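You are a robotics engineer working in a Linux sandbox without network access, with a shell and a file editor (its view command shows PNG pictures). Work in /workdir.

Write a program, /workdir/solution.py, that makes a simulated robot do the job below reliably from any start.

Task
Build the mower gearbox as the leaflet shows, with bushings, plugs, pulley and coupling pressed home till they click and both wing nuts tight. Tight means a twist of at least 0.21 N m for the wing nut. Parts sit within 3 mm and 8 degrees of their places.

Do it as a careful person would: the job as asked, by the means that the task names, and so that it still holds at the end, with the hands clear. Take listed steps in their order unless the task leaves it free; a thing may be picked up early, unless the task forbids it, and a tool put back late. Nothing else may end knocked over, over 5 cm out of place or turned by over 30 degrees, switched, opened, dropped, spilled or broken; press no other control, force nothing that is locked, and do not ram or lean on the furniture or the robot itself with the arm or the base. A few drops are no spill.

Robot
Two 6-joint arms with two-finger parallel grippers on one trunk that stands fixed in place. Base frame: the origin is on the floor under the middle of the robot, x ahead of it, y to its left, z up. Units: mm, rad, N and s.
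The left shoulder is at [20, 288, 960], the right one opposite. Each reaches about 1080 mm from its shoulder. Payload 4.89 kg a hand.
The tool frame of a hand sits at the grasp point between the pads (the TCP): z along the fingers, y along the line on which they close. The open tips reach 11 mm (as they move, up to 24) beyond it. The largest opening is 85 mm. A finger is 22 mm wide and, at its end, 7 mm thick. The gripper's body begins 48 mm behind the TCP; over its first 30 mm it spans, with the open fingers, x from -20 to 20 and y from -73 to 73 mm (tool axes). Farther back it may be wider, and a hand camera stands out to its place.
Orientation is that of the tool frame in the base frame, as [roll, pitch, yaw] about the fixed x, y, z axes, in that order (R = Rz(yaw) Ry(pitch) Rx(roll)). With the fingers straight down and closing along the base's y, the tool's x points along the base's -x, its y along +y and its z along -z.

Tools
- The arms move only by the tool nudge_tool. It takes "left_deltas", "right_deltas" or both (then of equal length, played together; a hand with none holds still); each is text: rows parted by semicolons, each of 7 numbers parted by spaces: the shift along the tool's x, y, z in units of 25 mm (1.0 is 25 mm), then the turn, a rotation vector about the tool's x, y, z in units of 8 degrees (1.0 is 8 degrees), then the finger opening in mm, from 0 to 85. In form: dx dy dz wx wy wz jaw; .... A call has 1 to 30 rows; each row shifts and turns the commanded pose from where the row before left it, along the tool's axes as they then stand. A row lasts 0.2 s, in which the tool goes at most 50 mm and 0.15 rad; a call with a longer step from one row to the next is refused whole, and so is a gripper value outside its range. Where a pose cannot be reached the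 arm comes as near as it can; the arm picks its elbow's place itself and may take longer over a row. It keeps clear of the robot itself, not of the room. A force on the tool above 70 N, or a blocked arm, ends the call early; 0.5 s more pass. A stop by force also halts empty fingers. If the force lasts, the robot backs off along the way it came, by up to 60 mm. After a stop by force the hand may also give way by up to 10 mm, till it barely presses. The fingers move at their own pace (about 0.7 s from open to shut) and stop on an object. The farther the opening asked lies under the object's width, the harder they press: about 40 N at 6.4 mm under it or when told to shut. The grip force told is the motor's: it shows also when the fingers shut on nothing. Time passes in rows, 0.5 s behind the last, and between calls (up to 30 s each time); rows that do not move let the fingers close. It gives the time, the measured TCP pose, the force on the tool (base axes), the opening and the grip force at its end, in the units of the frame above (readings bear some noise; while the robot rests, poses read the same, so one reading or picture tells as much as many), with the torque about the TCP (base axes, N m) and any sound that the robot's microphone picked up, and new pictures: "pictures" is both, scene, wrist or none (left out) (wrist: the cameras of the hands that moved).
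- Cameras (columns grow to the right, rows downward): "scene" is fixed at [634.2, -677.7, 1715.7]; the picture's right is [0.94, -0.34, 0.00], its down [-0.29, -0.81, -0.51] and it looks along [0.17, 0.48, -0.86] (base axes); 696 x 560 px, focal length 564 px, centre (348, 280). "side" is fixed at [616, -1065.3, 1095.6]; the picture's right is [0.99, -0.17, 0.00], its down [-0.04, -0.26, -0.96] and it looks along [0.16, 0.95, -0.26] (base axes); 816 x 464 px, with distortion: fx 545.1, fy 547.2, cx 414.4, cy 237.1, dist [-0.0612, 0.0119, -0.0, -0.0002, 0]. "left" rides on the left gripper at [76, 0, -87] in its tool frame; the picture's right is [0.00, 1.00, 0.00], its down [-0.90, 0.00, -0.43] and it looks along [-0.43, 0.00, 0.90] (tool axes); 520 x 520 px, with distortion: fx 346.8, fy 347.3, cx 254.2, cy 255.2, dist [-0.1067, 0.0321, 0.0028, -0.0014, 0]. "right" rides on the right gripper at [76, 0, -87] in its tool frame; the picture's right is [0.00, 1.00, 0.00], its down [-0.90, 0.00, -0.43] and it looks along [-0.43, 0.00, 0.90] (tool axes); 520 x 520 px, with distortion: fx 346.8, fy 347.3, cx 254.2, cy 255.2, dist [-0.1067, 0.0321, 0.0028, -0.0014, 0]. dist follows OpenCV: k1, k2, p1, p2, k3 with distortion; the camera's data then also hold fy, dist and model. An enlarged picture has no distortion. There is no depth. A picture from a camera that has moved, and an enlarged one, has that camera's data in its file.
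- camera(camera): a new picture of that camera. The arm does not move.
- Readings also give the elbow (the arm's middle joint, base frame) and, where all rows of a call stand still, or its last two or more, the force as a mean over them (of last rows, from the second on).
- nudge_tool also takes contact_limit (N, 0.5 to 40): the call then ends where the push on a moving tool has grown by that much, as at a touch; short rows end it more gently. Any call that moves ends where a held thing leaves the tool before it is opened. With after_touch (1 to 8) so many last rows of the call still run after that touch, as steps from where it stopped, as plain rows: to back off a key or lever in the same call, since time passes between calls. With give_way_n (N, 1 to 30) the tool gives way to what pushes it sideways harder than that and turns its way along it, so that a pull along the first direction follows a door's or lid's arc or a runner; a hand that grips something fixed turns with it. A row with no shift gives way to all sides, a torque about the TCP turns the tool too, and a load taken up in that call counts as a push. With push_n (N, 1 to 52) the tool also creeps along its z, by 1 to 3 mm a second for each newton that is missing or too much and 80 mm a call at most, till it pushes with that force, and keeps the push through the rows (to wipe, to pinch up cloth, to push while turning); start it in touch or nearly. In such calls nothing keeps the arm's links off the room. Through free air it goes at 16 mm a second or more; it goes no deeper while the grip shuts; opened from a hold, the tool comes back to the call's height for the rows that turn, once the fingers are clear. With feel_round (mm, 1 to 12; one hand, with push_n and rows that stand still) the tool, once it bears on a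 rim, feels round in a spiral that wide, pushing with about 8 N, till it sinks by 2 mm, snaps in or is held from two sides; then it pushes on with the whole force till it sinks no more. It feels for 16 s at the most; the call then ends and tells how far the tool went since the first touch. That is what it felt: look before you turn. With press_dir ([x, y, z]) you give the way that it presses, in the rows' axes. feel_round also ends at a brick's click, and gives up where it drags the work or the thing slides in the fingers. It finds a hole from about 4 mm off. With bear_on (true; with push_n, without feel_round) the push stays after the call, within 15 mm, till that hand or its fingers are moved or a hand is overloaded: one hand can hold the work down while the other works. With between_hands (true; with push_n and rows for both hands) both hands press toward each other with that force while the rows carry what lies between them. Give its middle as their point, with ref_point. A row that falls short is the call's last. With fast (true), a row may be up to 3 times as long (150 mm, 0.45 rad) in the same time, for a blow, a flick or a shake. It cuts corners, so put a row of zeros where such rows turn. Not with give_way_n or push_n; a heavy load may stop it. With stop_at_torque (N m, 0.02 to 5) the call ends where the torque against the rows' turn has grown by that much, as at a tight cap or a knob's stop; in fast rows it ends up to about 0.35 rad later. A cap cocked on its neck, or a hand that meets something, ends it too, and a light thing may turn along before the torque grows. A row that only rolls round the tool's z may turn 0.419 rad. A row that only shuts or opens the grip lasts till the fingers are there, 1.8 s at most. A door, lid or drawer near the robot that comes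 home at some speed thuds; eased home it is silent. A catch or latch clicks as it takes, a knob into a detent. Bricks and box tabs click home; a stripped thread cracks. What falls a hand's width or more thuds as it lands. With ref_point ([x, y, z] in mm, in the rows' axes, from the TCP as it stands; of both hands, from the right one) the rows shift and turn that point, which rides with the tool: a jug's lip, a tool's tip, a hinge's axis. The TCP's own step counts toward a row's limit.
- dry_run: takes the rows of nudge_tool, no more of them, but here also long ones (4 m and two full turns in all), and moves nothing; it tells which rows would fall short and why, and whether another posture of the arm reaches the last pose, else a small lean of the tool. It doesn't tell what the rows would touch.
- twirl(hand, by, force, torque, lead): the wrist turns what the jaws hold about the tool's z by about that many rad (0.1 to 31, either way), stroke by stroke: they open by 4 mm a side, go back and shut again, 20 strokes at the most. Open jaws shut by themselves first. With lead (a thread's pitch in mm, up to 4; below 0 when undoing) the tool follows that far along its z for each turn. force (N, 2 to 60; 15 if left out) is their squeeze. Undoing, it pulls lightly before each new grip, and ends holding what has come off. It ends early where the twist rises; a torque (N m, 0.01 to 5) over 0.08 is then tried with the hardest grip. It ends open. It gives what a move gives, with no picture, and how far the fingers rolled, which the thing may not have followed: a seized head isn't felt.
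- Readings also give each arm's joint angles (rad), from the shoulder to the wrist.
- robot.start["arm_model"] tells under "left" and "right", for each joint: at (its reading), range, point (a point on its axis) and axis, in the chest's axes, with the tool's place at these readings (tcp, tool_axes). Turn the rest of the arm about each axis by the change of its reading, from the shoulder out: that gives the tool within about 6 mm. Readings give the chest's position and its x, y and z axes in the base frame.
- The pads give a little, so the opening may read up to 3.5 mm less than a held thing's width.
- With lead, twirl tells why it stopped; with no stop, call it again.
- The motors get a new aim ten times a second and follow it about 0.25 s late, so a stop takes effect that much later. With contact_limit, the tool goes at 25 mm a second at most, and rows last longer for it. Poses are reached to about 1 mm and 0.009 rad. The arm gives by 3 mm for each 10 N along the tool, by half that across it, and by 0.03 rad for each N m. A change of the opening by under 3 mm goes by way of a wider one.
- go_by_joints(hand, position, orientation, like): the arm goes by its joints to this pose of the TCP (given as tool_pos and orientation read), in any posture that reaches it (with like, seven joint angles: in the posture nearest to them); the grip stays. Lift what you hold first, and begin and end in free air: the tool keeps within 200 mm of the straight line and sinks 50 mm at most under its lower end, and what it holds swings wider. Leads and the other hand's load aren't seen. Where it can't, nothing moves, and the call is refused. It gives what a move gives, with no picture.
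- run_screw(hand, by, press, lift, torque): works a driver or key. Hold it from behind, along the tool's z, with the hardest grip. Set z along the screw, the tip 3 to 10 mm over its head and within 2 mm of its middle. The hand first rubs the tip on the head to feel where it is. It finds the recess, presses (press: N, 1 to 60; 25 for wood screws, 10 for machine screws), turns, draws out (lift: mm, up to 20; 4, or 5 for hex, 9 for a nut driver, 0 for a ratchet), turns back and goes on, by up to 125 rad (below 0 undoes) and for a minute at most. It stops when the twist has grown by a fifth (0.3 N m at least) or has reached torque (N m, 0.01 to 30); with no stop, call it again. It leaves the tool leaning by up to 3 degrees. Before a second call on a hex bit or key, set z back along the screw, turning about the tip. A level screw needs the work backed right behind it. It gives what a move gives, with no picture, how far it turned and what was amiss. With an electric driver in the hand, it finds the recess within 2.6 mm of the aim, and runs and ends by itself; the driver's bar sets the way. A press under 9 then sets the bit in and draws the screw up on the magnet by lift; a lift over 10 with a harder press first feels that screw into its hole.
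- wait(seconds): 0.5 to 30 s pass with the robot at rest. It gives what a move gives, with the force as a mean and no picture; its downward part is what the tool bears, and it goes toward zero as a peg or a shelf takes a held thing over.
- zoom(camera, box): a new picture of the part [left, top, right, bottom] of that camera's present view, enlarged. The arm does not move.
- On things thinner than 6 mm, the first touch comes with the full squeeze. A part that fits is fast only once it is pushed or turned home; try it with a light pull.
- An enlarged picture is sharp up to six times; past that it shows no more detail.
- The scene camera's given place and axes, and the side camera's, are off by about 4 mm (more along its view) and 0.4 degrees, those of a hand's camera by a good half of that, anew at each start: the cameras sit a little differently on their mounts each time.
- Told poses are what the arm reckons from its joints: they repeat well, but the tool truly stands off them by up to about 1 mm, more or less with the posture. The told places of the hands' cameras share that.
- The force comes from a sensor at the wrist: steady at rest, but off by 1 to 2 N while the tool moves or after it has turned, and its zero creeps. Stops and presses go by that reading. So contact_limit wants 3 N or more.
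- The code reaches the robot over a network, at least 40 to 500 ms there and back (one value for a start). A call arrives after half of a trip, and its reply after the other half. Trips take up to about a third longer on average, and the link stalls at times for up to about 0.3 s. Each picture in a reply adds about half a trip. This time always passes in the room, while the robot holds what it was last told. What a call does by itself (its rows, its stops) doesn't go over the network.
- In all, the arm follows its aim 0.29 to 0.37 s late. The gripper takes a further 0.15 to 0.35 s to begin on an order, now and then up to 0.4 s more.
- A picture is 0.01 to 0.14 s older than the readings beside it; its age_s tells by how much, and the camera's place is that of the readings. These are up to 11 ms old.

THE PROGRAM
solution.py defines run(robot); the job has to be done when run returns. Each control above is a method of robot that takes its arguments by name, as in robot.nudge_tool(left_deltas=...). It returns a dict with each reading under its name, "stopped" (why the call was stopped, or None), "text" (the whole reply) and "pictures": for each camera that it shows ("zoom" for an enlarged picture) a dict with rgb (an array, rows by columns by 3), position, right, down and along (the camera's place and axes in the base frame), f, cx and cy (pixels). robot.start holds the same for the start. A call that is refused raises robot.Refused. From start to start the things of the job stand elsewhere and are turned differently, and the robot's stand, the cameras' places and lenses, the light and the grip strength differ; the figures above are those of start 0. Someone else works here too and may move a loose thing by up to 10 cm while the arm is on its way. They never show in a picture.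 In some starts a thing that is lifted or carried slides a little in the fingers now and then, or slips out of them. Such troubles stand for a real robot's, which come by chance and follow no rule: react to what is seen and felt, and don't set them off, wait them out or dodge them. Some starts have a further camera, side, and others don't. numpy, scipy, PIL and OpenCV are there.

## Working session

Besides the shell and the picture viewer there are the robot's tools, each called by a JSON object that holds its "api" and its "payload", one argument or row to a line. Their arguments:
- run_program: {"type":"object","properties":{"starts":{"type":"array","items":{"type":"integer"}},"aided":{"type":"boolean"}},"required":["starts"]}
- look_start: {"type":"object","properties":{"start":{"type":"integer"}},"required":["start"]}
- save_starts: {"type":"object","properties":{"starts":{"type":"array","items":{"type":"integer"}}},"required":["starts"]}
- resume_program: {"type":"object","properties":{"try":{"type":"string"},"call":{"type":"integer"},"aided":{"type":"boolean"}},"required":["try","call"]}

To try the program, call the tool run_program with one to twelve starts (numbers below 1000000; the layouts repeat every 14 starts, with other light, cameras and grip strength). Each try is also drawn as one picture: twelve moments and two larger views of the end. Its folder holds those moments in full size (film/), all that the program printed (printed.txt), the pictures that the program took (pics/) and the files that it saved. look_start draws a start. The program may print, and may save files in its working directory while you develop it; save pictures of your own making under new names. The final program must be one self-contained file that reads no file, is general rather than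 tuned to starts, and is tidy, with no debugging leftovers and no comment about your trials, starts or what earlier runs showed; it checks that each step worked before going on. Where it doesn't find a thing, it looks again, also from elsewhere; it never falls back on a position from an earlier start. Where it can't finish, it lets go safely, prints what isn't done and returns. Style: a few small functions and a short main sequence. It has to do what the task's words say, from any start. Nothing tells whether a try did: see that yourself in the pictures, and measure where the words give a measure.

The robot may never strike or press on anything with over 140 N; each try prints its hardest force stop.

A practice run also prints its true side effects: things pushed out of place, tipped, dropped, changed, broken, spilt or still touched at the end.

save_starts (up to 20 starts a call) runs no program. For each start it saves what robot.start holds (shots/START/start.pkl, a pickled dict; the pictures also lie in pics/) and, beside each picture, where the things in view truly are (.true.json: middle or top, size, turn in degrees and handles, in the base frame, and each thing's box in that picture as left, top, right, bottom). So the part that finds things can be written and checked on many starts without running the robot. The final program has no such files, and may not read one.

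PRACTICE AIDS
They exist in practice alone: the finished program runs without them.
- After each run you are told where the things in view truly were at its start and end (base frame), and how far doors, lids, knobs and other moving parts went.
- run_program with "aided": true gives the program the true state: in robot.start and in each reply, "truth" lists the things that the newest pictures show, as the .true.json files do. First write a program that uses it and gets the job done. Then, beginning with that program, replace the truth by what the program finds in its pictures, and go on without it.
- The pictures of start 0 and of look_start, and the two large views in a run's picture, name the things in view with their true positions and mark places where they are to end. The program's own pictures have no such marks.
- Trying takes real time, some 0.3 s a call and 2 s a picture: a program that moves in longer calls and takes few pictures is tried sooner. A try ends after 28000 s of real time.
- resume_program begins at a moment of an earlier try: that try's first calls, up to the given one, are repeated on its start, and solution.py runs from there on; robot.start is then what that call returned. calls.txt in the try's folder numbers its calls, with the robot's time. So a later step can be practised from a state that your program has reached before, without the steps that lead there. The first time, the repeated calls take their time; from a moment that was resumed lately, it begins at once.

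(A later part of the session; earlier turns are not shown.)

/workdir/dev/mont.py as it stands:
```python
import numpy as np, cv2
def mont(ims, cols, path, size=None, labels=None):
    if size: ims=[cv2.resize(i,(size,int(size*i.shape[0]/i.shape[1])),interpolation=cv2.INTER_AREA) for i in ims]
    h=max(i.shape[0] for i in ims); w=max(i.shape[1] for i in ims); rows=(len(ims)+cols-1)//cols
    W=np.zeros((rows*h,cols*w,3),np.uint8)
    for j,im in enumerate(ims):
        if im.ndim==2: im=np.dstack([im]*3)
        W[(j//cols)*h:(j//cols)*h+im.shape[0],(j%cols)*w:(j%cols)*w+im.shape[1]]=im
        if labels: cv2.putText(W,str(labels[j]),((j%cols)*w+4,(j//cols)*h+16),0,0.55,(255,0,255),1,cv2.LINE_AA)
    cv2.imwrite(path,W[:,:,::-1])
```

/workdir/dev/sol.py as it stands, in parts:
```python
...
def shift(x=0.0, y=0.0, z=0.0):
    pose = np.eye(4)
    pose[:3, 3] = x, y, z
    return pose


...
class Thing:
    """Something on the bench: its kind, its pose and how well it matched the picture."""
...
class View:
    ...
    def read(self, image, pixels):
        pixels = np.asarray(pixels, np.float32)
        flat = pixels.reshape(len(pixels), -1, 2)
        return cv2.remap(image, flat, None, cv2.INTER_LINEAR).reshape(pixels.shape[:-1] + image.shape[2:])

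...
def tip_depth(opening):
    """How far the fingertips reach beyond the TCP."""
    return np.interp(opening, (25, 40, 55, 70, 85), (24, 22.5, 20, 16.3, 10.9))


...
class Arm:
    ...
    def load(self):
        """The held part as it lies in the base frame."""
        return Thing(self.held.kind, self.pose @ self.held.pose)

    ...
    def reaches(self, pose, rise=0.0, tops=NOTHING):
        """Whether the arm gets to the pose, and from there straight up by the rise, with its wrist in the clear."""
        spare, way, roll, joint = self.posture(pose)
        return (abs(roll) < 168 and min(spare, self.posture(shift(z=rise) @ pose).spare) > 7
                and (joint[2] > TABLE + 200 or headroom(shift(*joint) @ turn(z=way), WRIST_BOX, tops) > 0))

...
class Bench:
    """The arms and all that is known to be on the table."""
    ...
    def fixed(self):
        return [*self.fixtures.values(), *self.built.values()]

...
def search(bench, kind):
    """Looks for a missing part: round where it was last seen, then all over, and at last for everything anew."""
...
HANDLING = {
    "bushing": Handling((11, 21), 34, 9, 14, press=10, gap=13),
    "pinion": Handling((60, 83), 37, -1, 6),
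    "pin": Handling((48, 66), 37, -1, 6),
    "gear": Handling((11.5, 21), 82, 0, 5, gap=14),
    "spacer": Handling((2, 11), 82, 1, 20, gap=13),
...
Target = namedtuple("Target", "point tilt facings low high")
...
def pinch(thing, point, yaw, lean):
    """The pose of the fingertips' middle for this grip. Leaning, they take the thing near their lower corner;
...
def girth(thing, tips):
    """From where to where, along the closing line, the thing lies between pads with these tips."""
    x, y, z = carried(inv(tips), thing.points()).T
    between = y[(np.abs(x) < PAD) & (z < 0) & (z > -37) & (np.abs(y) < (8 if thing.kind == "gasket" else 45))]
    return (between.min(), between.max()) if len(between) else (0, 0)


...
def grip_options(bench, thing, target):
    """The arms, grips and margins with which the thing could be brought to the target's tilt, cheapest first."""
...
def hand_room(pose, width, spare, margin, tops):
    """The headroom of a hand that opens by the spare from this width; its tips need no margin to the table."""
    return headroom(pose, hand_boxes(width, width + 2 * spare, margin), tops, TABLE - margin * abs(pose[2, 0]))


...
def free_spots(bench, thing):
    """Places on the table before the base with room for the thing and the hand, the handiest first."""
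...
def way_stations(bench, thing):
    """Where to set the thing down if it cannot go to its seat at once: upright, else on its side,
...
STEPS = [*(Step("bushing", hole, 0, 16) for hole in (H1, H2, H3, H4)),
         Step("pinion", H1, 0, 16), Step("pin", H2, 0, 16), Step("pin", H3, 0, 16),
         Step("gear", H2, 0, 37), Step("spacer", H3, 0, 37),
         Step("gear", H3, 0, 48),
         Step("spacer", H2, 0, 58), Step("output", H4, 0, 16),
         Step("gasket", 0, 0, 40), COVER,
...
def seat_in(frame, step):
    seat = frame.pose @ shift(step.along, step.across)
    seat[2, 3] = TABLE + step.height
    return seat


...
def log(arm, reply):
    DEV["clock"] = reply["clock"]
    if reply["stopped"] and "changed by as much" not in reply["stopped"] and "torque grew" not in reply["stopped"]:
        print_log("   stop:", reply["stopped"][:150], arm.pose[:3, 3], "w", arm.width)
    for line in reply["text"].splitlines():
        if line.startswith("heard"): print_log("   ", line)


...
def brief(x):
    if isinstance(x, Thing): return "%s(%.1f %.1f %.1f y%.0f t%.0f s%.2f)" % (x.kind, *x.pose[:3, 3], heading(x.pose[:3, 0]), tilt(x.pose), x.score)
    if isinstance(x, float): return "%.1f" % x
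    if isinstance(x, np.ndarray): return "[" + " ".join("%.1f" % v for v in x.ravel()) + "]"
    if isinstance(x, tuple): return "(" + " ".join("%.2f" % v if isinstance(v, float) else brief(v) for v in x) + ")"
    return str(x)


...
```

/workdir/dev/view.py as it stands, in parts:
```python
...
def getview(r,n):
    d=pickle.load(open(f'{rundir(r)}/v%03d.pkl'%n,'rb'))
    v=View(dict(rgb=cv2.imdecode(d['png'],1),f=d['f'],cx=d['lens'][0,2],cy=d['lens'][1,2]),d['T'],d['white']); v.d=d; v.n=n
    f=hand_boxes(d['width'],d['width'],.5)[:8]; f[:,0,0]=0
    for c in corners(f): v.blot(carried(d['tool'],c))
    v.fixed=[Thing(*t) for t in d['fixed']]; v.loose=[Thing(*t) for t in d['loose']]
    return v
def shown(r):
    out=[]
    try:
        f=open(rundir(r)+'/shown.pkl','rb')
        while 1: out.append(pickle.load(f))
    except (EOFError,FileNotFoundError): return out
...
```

```bash
cd /workdir/dev; export OMP_NUM_THREADS=1 OPENBLAS_NUM_THREADS=1; head -9 ../runs/036_start500/log.txt | cut -c1-150; grep survey ../runs/036_start500/log.txt; python3 view.py 036_start500 1-24 6 300 x
```

```text
   9 big base(828.6 -51.9 739.7 y-90 t0 s0.54) 
  13 big rack(961.4 -233.9 739.9 y-83 t0 s0.30) 
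  18 big rack(961.6 -233.5 739.9 y-83 t0 s0.30) 
  24 big rack(960.5 -232.3 739.9 y-83 t0 s0.52) 
  28 big leaflet(1037.6 23.9 740.0 y-0 t0 s0.19) 
  33 big leaflet(1037.6 23.9 740.0 y-0 t0 s0.19) 
  46 big leaflet(1037.8 31.0 740.3 y-0 t0 s0.55) 
  87 mount right [-1.0 1.1 0.7] [0.1 0.3 0.1] [-0.0 -0.0 0.0] 6 
 158 big gasket(930.7 216.0 753.9 y-82 t0 s0.72) 
1202 survey base(830.0 -49.8 739.7 y-90 t0 s0.54) rack(960.5 -232.3 739.9 y-83 t0 s0.52) leaflet(1037.8 31.0 740.3 y-0 t0 s0.55) stand(930.7 216.0 739.9 y-82 t0 s1.00) pin(966.1 -277.9 745.9 y-83 t0 s1.00) pin(971.5 -321.6 745.9 y-83 t0 s1.00) gasket(930.7 216.0 753.9 y-82 t0 s0.72) cover(756.7 284.1 739.3 y76 t0 s0.59) bushing(664.7 -271.6 740.0 y16 t0 s0.67) gear(831.4 -372.0 792.5 y178 t180 s0.63) gear(959.9 -421.4 740.1 y-22 t0 s0.53) pulley(710.5 -541.4 740.0 y1 t0 s0.70) plug(765.0 121.1 740.0 y-15 t0 s0.69) plug(670.0 68.4 740.0 y8 t0 s0.68) bushing(717.3 104.7 740.0 y-1 t0 s0.66) spacer(628.9 -34.8 740.0 y-1 t0 s0.59) bushing(828.1 -289.3 740.0 y12 t0 s0.50) spacer(960.8 -38.9 740.0 y6 t0 s0.46) nut(678.2 -58.1 740.0 y-0 t0 s0.46) coupling(821.5 -494.8 740.0 y-11 t0 s0.43) nut(746.5 -393.7 740.0 y-45 t0 s0.39) cpu 450 
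```

View /workdir/pics/m.png

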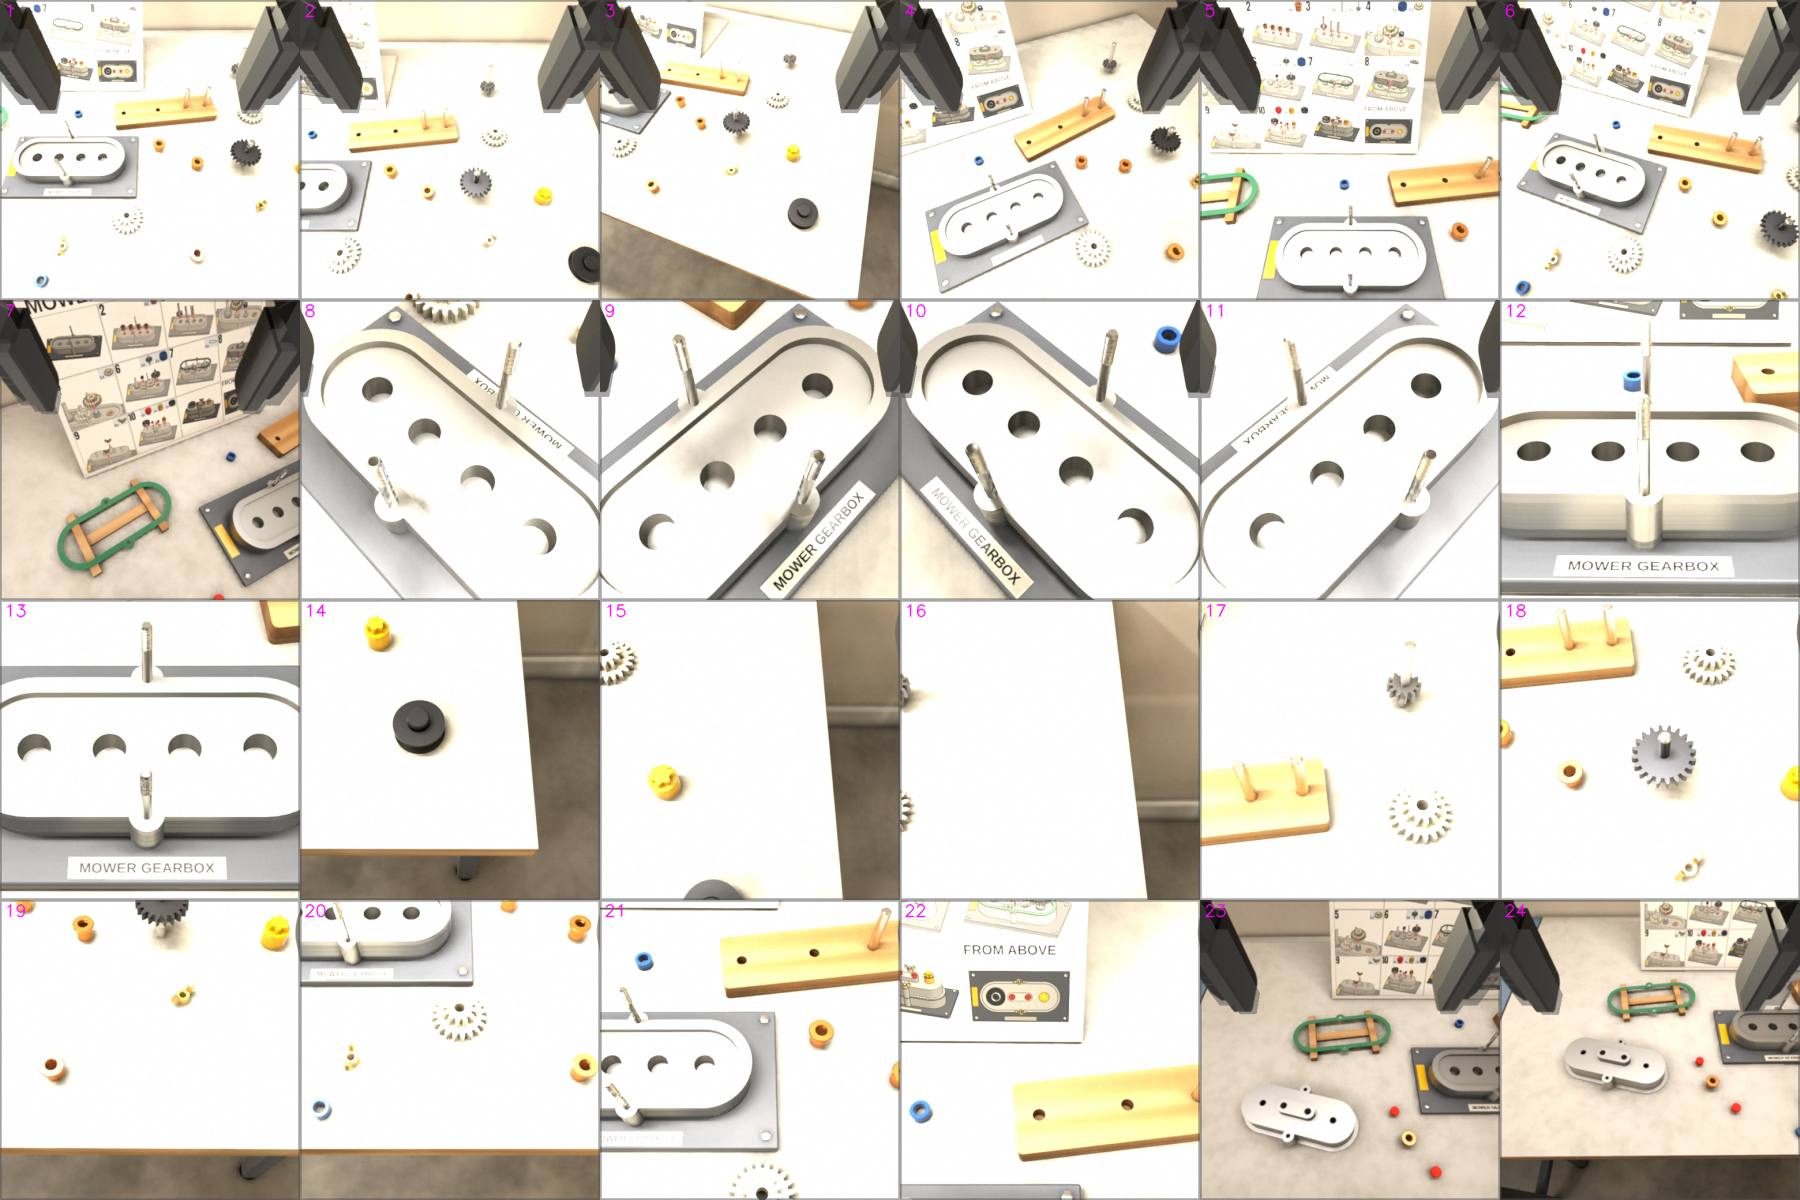

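```bash
cd /workdir/dev; export OMP_NUM_THREADS=1 OPENBLAS_NUM_THREADS=1; python3 - <<'E'
import glob,pickle,cv2,numpy as np,re
for d in sorted(glob.glob('../runs/03[2-6]_*')):
    out={}
    for n in range(1,40):
        try: v=pickle.load(open(d+'/v%03d.pkl'%n,'rb'))
        except: break
        im=cv2.imdecode(v['png'],1)
        out.setdefault(v['side'],[]).append(((im.min(2)>=250).mean(),np.percentile(im.min(2),70),v['white']))
    try: L=open(d+'/log.txt').read()
    except: L=open(d+'/printed.txt').read()
    m=re.search(r'survey (.*)',L); sc=sorted((float(b),a) for a,b in re.findall(r'(\w+)\([^)]* s([\d.]+)\)',m[1])) if m else []
    print(d[-12:],' '.join('%s sat %.2f p70 %3.0f'%(s[0],np.median([x[0] for x in o]),np.median([x[1] for x in o])) for s,o in sorted(out.items())),'t',re.search(r'(\d+) survey',L)[1] if m else '',' '.join('%s %.2f'%(k,s) for s,k in sc[:4]))
E
```

```text
s/032_start0 l sat 0.00 p70 197 r sat 0.00 p70 178 t 196 leaflet 0.54 gear 0.56 gear 0.57 output 0.59
/032_start14 l sat 0.00 p70 149 r sat 0.00 p70 148 t 215 gear 0.47 output 0.47 gear 0.50 nut 0.50
033_start200 l sat 0.00 p70 203 r sat 0.00 p70 196 t 228 bushing 0.43 leaflet 0.48 gear 0.54 nut 0.54
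033_start201 l sat 0.00 p70 154 r sat 0.00 p70 134 t 227 gear 0.51 gear 0.51 coupling 0.52 pinion 0.53
033_start202 l sat 0.00 p70 181 r sat 0.00 p70 157 t 228 gear 0.47 rack 0.55 leaflet 0.58 nut 0.58
033_start203 l sat 0.00 p70 176 r sat 0.00 p70 182 t 250 gear 0.49 leaflet 0.50 pinion 0.51 nut 0.54
033_start204 l sat 0.00 p70 166 r sat 0.00 p70 180 t 234 leaflet 0.49 bushing 0.54 gear 0.57 nut 0.59
033_start205 l sat 0.00 p70 178 r sat 0.00 p70 166 t 222 leaflet 0.51 gear 0.52 gear 0.53 output 0.55
033_start206 l sat 0.00 p70 167 r sat 0.00 p70 164 t 215 nut 0.46 leaflet 0.51 pinion 0.53 gear 0.56
033_start207 l sat 0.00 p70 164 r sat 0.00 p70 141 t 295 nut 0.54 cover 0.55 nut 0.55 gear 0.58
033_start208 l sat 0.00 p70 172 r sat 0.00 p70 169 t 235 leaflet 0.46 gear 0.47 gear 0.48 output 0.51
033_start209 l sat 0.00 p70 191 r sat 0.00 p70 184 t 274 leaflet 0.55 output 0.55 gear 0.56 nut 0.56
034_start300 l sat 0.01 p70 202 r sat 0.00 p70 160 t  
034_start301 l sat 0.03 p70 216 r sat 0.00 p70 193 t  
034_start302 l sat 0.00 p70 178 r sat 0.00 p70 176 t  
034_start303 l sat 0.00 p70 114 r sat 0.00 p70 114 t  
034_start304 l sat 0.00 p70 170 r sat 0.00 p70 161 t  
034_start305 l sat 0.00 p70 210 r sat 0.00 p70 185 t  
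034_start306 l sat 0.00 p70 152 r sat 0.00 p70 139 t  
034_start307 l sat 0.00 p70 198 r sat 0.00 p70 186 t  
035_start400 l sat 0.00 p70 176 r sat 0.00 p70 151 t 215 gear 0.59 nut 0.59 pinion 0.59 gear 0.60
035_start401 l sat 0.00 p70 108 r sat 0.00 p70  99 t 214 leaflet 0.49 pinion 0.52 coupling 0.54 gear 0.54
035_start402 l sat 0.00 p70 132 r sat 0.00 p70 136 t 213 leaflet 0.47 pinion 0.54 output 0.55 gear 0.56
035_start403 l sat 0.00 p70 168 r sat 0.00 p70 151 t 428 leaflet 0.46 nut 0.55 pinion 0.56 gear 0.59
035_start404 l sat 0.00 p70 185 r sat 0.00 p70 190 t 216 bushing 0.45 bushing 0.49 pinion 0.49 cover 0.56
035_start405 l sat 0.00 p70 150 r sat 0.00 p70 164 t 214 leaflet 0.53 gear 0.55 nut 0.55 gear 0.56
035_start406 l sat 0.00 p70 180 r sat 0.00 p70 182 t 243 leaflet 0.50 pinion 0.55 gear 0.61 gear 0.61
035_start407 l sat 0.00 p70 155 r sat 0.00 p70 146 t 220 pinion 0.54 nut 0.55 gear 0.56 leaflet 0.58
035_start408 l sat 0.00 p70 166 r sat 0.00 p70 145 t 219 gear 0.55 output 0.56 nut 0.57 nut 0.58
035_start409 l sat 0.01 p70 206 r sat 0.00 p70 167 t 236 gear 0.44 nut 0.45 leaflet 0.46 gear 0.47
036_start500 l sat 0.02 p70 203 r sat 0.64 p70 254 t 1202 nut 0.39 coupling 0.43 nut 0.46 spacer 0.46
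036_start501 l sat 0.00 p70 148 r sat 0.00 p70 195 t 193 leaflet 0.46 nut 0.47 nut 0.54 pinion 0.54
036_start502 l sat 0.00 p70 165 r sat 0.00 p70 174 t 194 gear 0.53 coupling 0.56 gear 0.56 nut 0.57
036_start503 l sat 0.00 p70 158 r sat 0.00 p70 153 t 194 leaflet 0.52 nut 0.54 output 0.55 nut 0.56
036_start504 l sat 0.00 p70 201 r sat 0.00 p70 193 t 215 leaflet 0.45 gear 0.51 gear 0.53 nut 0.53
036_start505 l sat 0.00 p70 164 r sat 0.00 p70 148 t 205 pinion 0.46 gear 0.49 nut 0.49 coupling 0.50
036_start506 l sat 0.00 p70 176 r sat 0.00 p70 159 t 201 gear 0.53 nut 0.53 output 0.53 nut 0.54
036_start507 l sat 0.00 p70 172 r sat 0.00 p70 186 t 212 nut 0.47 leaflet 0.48 cover 0.51 gasket 0.52
036_start508 l sat 0.00 p70 163 r sat 0.00 p70 164 t 202 bushing 0.44 gear 0.48 coupling 0.49 gear 0.50
036_start509 l sat 0.00 p70 184 r sat 0.00 p70 133 t 215 leaflet 0.50 gear 0.58 nut 0.58 gear 0.59
036_start510 l sat 0.00 p70 180 r sat 0.00 p70 166 t 222 leaflet 0.55 nut 0.55 gear 0.56 gear 0.60
036_start511 l sat 0.00 p70 177 r sat 0.00 p70 174 t 221 gear 0.50 pinion 0.51 leaflet 0.52 nut 0.54
```

```bash
cd /workdir/dev; cat data.py; ls ../shots | tr '\n' ' '; ls ../runs/036_start500/pics | head -5; ls ../runs/036_start500/film
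```

```text
import pickle,glob,numpy as np,cv2
from sol import *
from mont import mont
np.set_printoptions(precision=2,suppress=True,linewidth=200)
NAMES={'pinion shaft':'pinion','output gear shaft':'output','axle pin':'pin','double gear':'gear','spacer ring':'spacer','fiber gasket':'gasket','gearbox cover':'cover','flanged bushing':'bushing','wing nut':'nut','grease plug':'plug'}
def campose(P):
    T=np.eye(4); T[:3,:3]=np.array([P['right'],P['down'],P['along']]).T; T[:3,3]=P['position']; return T
def load(s):
    D=pickle.load(open(glob.glob(f'/workdir/runs/0[23][90]_start{s}/data.pkl')[0],'rb'))
    for v in D['views']:
        v['P']['rgb']=cv2.imdecode(v['P']['rgb'],1); v['T']=campose(v['P'])
    tr={}
    for v in D['views']:
        for t in v['truth']: tr[(t['name'],*t['centre'])]=t
    D['things']=[truth_thing(t) for t in tr.values() if t['name'] in NAMES]
    return D
def truth_thing(t):
    return Thing(NAMES[t['name']],shift(*t['centre'][:2],t['foot_top_z'][0])@turn(z=t['yaw']))
def draw(view,things,k=1,others=(),col=(255,0,255)):
    im=cv2.resize(view.rgb,None,fx=k,fy=k,interpolation=cv2.INTER_CUBIC)
    for t in things:
        for u in view.project(carried(t.pose,view.outline(t,others)[0])):
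            if abs(u).max()<2000: cv2.circle(im,(int(((u[0]+.5)*k-.5)*8),int(((u[1]+.5)*k-.5)*8)),7,col,-1,cv2.LINE_AA,3)
    return im
def crop(view,thing,size=260,mm=None,others=(),dots=True):
    g=view.grain(thing.middle); mm=mm or 1.15*np.hypot(2*thing.shape.radius,thing.shape.height)
    k=size/(mm/g); c=view.project(thing.middle)
    M=np.array([[-k,0,size/2+k*c[0]],[0,-k,size/2+k*c[1]]])
    im=cv2.warpAffine(view.rgb,M,(size,size),flags=cv2.INTER_CUBIC)
    if dots:
        for u in view.project(carried(thing.pose,view.outline(thing,others)[0])):
            u=M@[*u,1]; cv2.circle(im,(int(u[0]*8),int(u[1]*8)),6,(255,0,255),-1,cv2.LINE_AA,3)
    return im
0 1 10 11 12 13 2 3 4 5 6 7 8 9 000_left.json
000_left.png
000_right.json
000_right.png
000_scene.json
00_0s.png
01_82s.png
02_144s.png
03_313s.png
04_651s.png
05_915s.png
06_1292s.png
07_1606s.png
08_2231s.png
09_3058s.png
10_3400s.png
11_3796s.png
```

```bash
cd /workdir/dev; python3 - <<'E'
from data import *
ims=[];lab=[]
for s in (500,501,509):
    for c in ('right','left','scene'):
        ims.append(cv2.imread(f'../runs/036_start{s}/pics/000_{c}.png')[...,::-1].copy()); lab.append(f'{s} {c} {ims[-1].mean():.0f}')
mont(ims,9,'/workdir/pics/m.png',200,lab)
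E
cat ../runs/036_start500/pics/000_right.json | head -c 700
```

```text
{"position": [582.5, -445.7, 1166.2], "right": [0.0031, 1.0, 0.0014], "down": [0.9023, -0.0034, 0.431], "along": [0.431, -0.0, -0.9024], "f": 346.8, "cx": 254.2, "cy": 255.2, "fy": 347.3, "dist": [-0.1067, 0.0321, 0.0028, -0.0014, 0], "model": "radial", "age_s": 0.115}
```

View /workdir/pics/m.png

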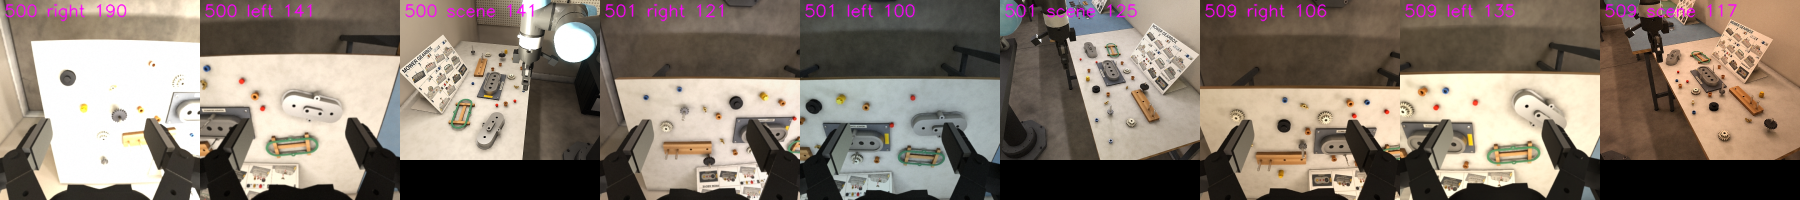

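{"api": "save_starts", "payload": {
  "starts": [1000,1001,1002,1003,1004,1005,1006,1007,1008,1009,1010,1011,1012,1013,1014,1015,1016,1017,1018,1019]
}}

```text
shots/1000: start.pkl, pics/000_scene.true.json, pics/000_right.true.json, pics/000_left.true.json, pics/000_side.true.json
shots/1001: start.pkl, pics/000_scene.true.json, pics/000_right.true.json, pics/000_left.true.json, pics/000_side.true.json
shots/1002: start.pkl, pics/000_scene.true.json, pics/000_right.true.json, pics/000_left.true.json, pics/000_side.true.json
shots/1003: start.pkl, pics/000_scene.true.json, pics/000_right.true.json, pics/000_left.true.json, pics/000_side.true.json
shots/1004: start.pkl, pics/000_scene.true.json, pics/000_right.true.json, pics/000_left.true.json, pics/000_side.true.json
shots/1005: start.pkl, pics/000_scene.true.json, pics/000_right.true.json, pics/000_left.true.json, pics/000_side.true.json
shots/1006: start.pkl, pics/000_scene.true.json, pics/000_right.true.json, pics/000_left.true.json, pics/000_side.true.json
shots/1007: start.pkl, pics/000_scene.true.json, pics/000_right.true.json, pics/000_left.true.json, pics/000_side.true.json
shots/1008: start.pkl, pics/000_scene.true.json, pics/000_right.true.json, pics/000_left.true.json, pics/000_side.true.json
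shots/1009: start.pkl, pics/000_scene.true.json, pics/000_right.true.json, pics/000_left.true.json, pics/000_side.true.json
shots/1010: start.pkl, pics/000_scene.true.json, pics/000_right.true.json, pics/000_left.true.json, pics/000_side.true.json
shots/1011: start.pkl, pics/000_scene.true.json, pics/000_right.true.json, pics/000_left.true.json, pics/000_side.true.json
shots/1012: start.pkl, pics/000_scene.true.json, pics/000_right.true.json, pics/000_left.true.json, pics/000_side.true.json
shots/1013: start.pkl, pics/000_scene.true.json, pics/000_right.true.json, pics/000_left.true.json, pics/000_side.true.json
shots/1014: start.pkl, pics/000_scene.true.json, pics/000_right.true.json, pics/000_left.true.json, pics/000_side.true.json
shots/1015: start.pkl, pics/000_scene.true.json, pics/000_right.true.json, pics/000_left.true.json, pics/000_side.true.json
shots/1016: start.pkl, pics/000_scene.true.json, pics/000_right.true.json, pics/000_left.true.json, pics/000_side.true.json
shots/1017: start.pkl, pics/000_scene.true.json, pics/000_right.true.json, pics/000_left.true.json, pics/000_side.true.json
shots/1018: start.pkl, pics/000_scene.true.json, pics/000_right.true.json, pics/000_left.true.json, pics/000_side.true.json
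shots/1019: start.pkl, pics/000_scene.true.json, pics/000_right.true.json, pics/000_left.true.json, pics/000_side.true.json
```

{"api": "save_starts", "payload": {
  "starts": [1020,1021,1022,1023,1024,1025,1026,1027,1028,1029,1030,1031,1032,1033,1034,1035,1036,1037,1038,1039]
}}

```text
shots/1020: start.pkl, pics/000_scene.true.json, pics/000_right.true.json, pics/000_left.true.json, pics/000_side.true.json
shots/1021: start.pkl, pics/000_scene.true.json, pics/000_right.true.json, pics/000_left.true.json, pics/000_side.true.json
shots/1022: start.pkl, pics/000_scene.true.json, pics/000_right.true.json, pics/000_left.true.json, pics/000_side.true.json
shots/1023: start.pkl, pics/000_scene.true.json, pics/000_right.true.json, pics/000_left.true.json, pics/000_side.true.json
shots/1024: start.pkl, pics/000_scene.true.json, pics/000_right.true.json, pics/000_left.true.json, pics/000_side.true.json
shots/1025: start.pkl, pics/000_scene.true.json, pics/000_right.true.json, pics/000_left.true.json, pics/000_side.true.json
shots/1026: start.pkl, pics/000_scene.true.json, pics/000_right.true.json, pics/000_left.true.json, pics/000_side.true.json
shots/1027: start.pkl, pics/000_scene.true.json, pics/000_right.true.json, pics/000_left.true.json, pics/000_side.true.json
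shots/1028: start.pkl, pics/000_scene.true.json, pics/000_right.true.json, pics/000_left.true.json, pics/000_side.true.json
shots/1029: start.pkl, pics/000_scene.true.json, pics/000_right.true.json, pics/000_left.true.json, pics/000_side.true.json
shots/1030: start.pkl, pics/000_scene.true.json, pics/000_right.true.json, pics/000_left.true.json, pics/000_side.true.json
shots/1031: start.pkl, pics/000_scene.true.json, pics/000_right.true.json, pics/000_left.true.json, pics/000_side.true.json
shots/1032: start.pkl, pics/000_scene.true.json, pics/000_right.true.json, pics/000_left.true.json, pics/000_side.true.json
shots/1033: start.pkl, pics/000_scene.true.json, pics/000_right.true.json, pics/000_left.true.json, pics/000_side.true.json
shots/1034: start.pkl, pics/000_scene.true.json, pics/000_right.true.json, pics/000_left.true.json, pics/000_side.true.json
shots/1035: start.pkl, pics/000_scene.true.json, pics/000_right.true.json, pics/000_left.true.json, pics/000_side.true.json
shots/1036: start.pkl, pics/000_scene.true.json, pics/000_right.true.json, pics/000_left.true.json, pics/000_side.true.json
shots/1037: start.pkl, pics/000_scene.true.json, pics/000_right.true.json, pics/000_left.true.json, pics/000_side.true.json
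shots/1038: start.pkl, pics/000_scene.true.json, pics/000_right.true.json, pics/000_left.true.json, pics/000_side.true.json
shots/1039: start.pkl, pics/000_scene.true.json, pics/000_right.true.json, pics/000_left.true.json, pics/000_side.true.json
```

{"api": "save_starts", "payload": {
  "starts": [1040,1041,1042,1043,1044,1045,1046,1047,1048,1049,1050,1051,1052,1053,1054,1055,1056,1057,1058,1059]
}}

```text
shots/1040: start.pkl, pics/000_scene.true.json, pics/000_right.true.json, pics/000_left.true.json, pics/000_side.true.json
shots/1041: start.pkl, pics/000_scene.true.json, pics/000_right.true.json, pics/000_left.true.json, pics/000_side.true.json
shots/1042: start.pkl, pics/000_scene.true.json, pics/000_right.true.json, pics/000_left.true.json, pics/000_side.true.json
shots/1043: start.pkl, pics/000_scene.true.json, pics/000_right.true.json, pics/000_left.true.json, pics/000_side.true.json
shots/1044: start.pkl, pics/000_scene.true.json, pics/000_right.true.json, pics/000_left.true.json, pics/000_side.true.json
shots/1045: start.pkl, pics/000_scene.true.json, pics/000_right.true.json, pics/000_left.true.json, pics/000_side.true.json
shots/1046: start.pkl, pics/000_scene.true.json, pics/000_right.true.json, pics/000_left.true.json, pics/000_side.true.json
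shots/1047: start.pkl, pics/000_scene.true.json, pics/000_right.true.json, pics/000_left.true.json, pics/000_side.true.json
shots/1048: start.pkl, pics/000_scene.true.json, pics/000_right.true.json, pics/000_left.true.json, pics/000_side.true.json
shots/1049: start.pkl, pics/000_scene.true.json, pics/000_right.true.json, pics/000_left.true.json, pics/000_side.true.json
shots/1050: start.pkl, pics/000_scene.true.json, pics/000_right.true.json, pics/000_left.true.json, pics/000_side.true.json
shots/1051: start.pkl, pics/000_scene.true.json, pics/000_right.true.json, pics/000_left.true.json, pics/000_side.true.json
shots/1052: start.pkl, pics/000_scene.true.json, pics/000_right.true.json, pics/000_left.true.json, pics/000_side.true.json
shots/1053: start.pkl, pics/000_scene.true.json, pics/000_right.true.json, pics/000_left.true.json, pics/000_side.true.json
shots/1054: start.pkl, pics/000_scene.true.json, pics/000_right.true.json, pics/000_left.true.json, pics/000_side.true.json
shots/1055: start.pkl, pics/000_scene.true.json, pics/000_right.true.json, pics/000_left.true.json, pics/000_side.true.json
shots/1056: start.pkl, pics/000_scene.true.json, pics/000_right.true.json, pics/000_left.true.json, pics/000_side.true.json
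shots/1057: start.pkl, pics/000_scene.true.json, pics/000_right.true.json, pics/000_left.true.json, pics/000_side.true.json
shots/1058: start.pkl, pics/000_scene.true.json, pics/000_right.true.json, pics/000_left.true.json, pics/000_side.true.json
shots/1059: start.pkl, pics/000_scene.true.json, pics/000_right.true.json, pics/000_left.true.json, pics/000_side.true.json
```

```bash
cd /workdir/dev; cat > t22.py <<'E'
import glob,cv2,numpy as np
rows=[]
for d in glob.glob('../shots/*')+glob.glob('../runs/03[0-6]_*'):
    for c in ('right','left'):
        im=cv2.imread(f'{d}/pics/000_{c}.png')
        if im is None: continue
        rows.append((round(float((im.min(2)>=250).mean()),3),round(float((im.max(2)>=250).mean()),3),int(np.percentile(im.min(2),85)),d.split('/')[-1],c))
rows.sort(key=lambda r:(r[2],r[0]))
print(len(rows)); print(*rows[:8],sep='\n'); print(*rows[-22:],sep='\n')
E
python3 t22.py
```

```text
258
(0.0, 0.0, 93, '10', 'left')
(0.0, 0.001, 115, '1042', 'right')
(0.0, 0.0, 122, '1052', 'right')
(0.0, 0.0, 125, '2', 'right')
(0.0, 0.0, 127, '2', 'left')
(0.0, 0.0, 135, '035_start401', 'right')
(0.0, 0.0, 136, '1039', 'right')
(0.0, 0.0, 136, '1004', 'left')
(0.021, 0.224, 221, '1033', 'right')
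(0.001, 0.186, 222, '030_start111', 'left')
(0.012, 0.126, 222, '1017', 'right')
(0.006, 0.185, 223, '1040', 'left')
(0.009, 0.309, 225, '1008', 'left')
(0.0, 0.0, 228, '034_start305', 'left')
(0.038, 0.212, 229, '030_start101', 'right')
(0.0, 0.104, 230, '030_start105', 'left')
(0.002, 0.212, 230, '1047', 'left')
(0.006, 0.309, 230, '030_start106', 'left')
(0.043, 0.155, 232, '1019', 'right')
(0.06, 0.123, 234, '4', 'right')
(0.015, 0.345, 235, '030_start102', 'left')
(0.036, 0.288, 236, '1053', 'left')
(0.094, 0.18, 236, '1006', 'right')
(0.027, 0.253, 237, '034_start301', 'left')
(0.053, 0.359, 238, '0', 'left')
(0.053, 0.359, 238, '032_start0', 'left')
(0.091, 0.487, 245, '035_start409', 'left')
(0.119, 0.29, 247, '11', 'left')
(0.247, 0.328, 254, '1051', 'left')
(0.446, 0.499, 255, '036_start500', 'right')
```

```bash
cd /workdir/dev; export OMP_NUM_THREADS=1 OPENBLAS_NUM_THREADS=1; cat > t23.py <<'E'
# replan from a logged view: t23.py RUN VIEW  (thing = last 'checked' fit)
from view import *
import sol,time
sol.say=lambda *a,**k:None
st=pickle.load(open('../shots/0/start.pkl','rb'))
class R: start=st
def setup(r,n):
    v=getview(r,n); s=[s for s in shown(r) if s[0]=='checked' and s[1]<=n][-1]; th=Thing(s[2],s[3]); th.sure=True
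    b=Bench(R); b.fixtures={t.kind:t for t in v.fixed[:4]}; b.built=dict(zip(STEPS,v.fixed[4:])); b.loose=v.loose+[th]
    step=STEPS[len(b.built)]; how=HANDLING[th.kind]; seat=seat_in(b.fixtures['base'],step)
    return b,th,Target(seat[:3,3],0,None,how.low,how.high)
if __name__=='__main__':
    b,th,T=setup(sys.argv[1],int(sys.argv[2]))
    print(brief(th),th.pose[:3,2],[np.round(s) for s in free_spots(b,th)])
    tops=b.tops(th); tg=way_stations(b,th)[-4]; c=Counter()
    for arm, margin, part, point, yaw, lean, end_lean in grip_options(b, th, tg):
        tips = pinch(part, point, yaw, lean)
        if not arm.reaches(tips @ shift(z=-24), 60, tops): c['reach',arm.side]+=1; continue
        low, high = girth(part, tips); width, spare = high - low, margin + 2.5
        grip = tips @ shift(y=(low + high) / 2, z=-tip_depth(width))
        lift=0.1 - hand_room(grip, width, spare, margin, tops)
        c['lift %d'%min(lift//2*2,10),arm.side]+=1
    print(sorted(c.items()))
E
python3 t23.py 036_start509 47; python3 view.py 036_start509 42,45,46,47 4 400
```

```text
bushing(925.7 103.4 749.0 y50 t81 s1.00) [0.61 0.77 0.16] [array([785., 140., 740.]), array([705.,  40., 740.]), array([725., -80., 740.]), array([705., 140., 740.])]
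[(('lift 10', 'left'), 370), (('lift 10', 'right'), 25), (('lift 8', 'left'), 14), (('lift 8', 'right'), 3), (('reach', 'left'), 804), (('reach', 'right'), 1160)]
```

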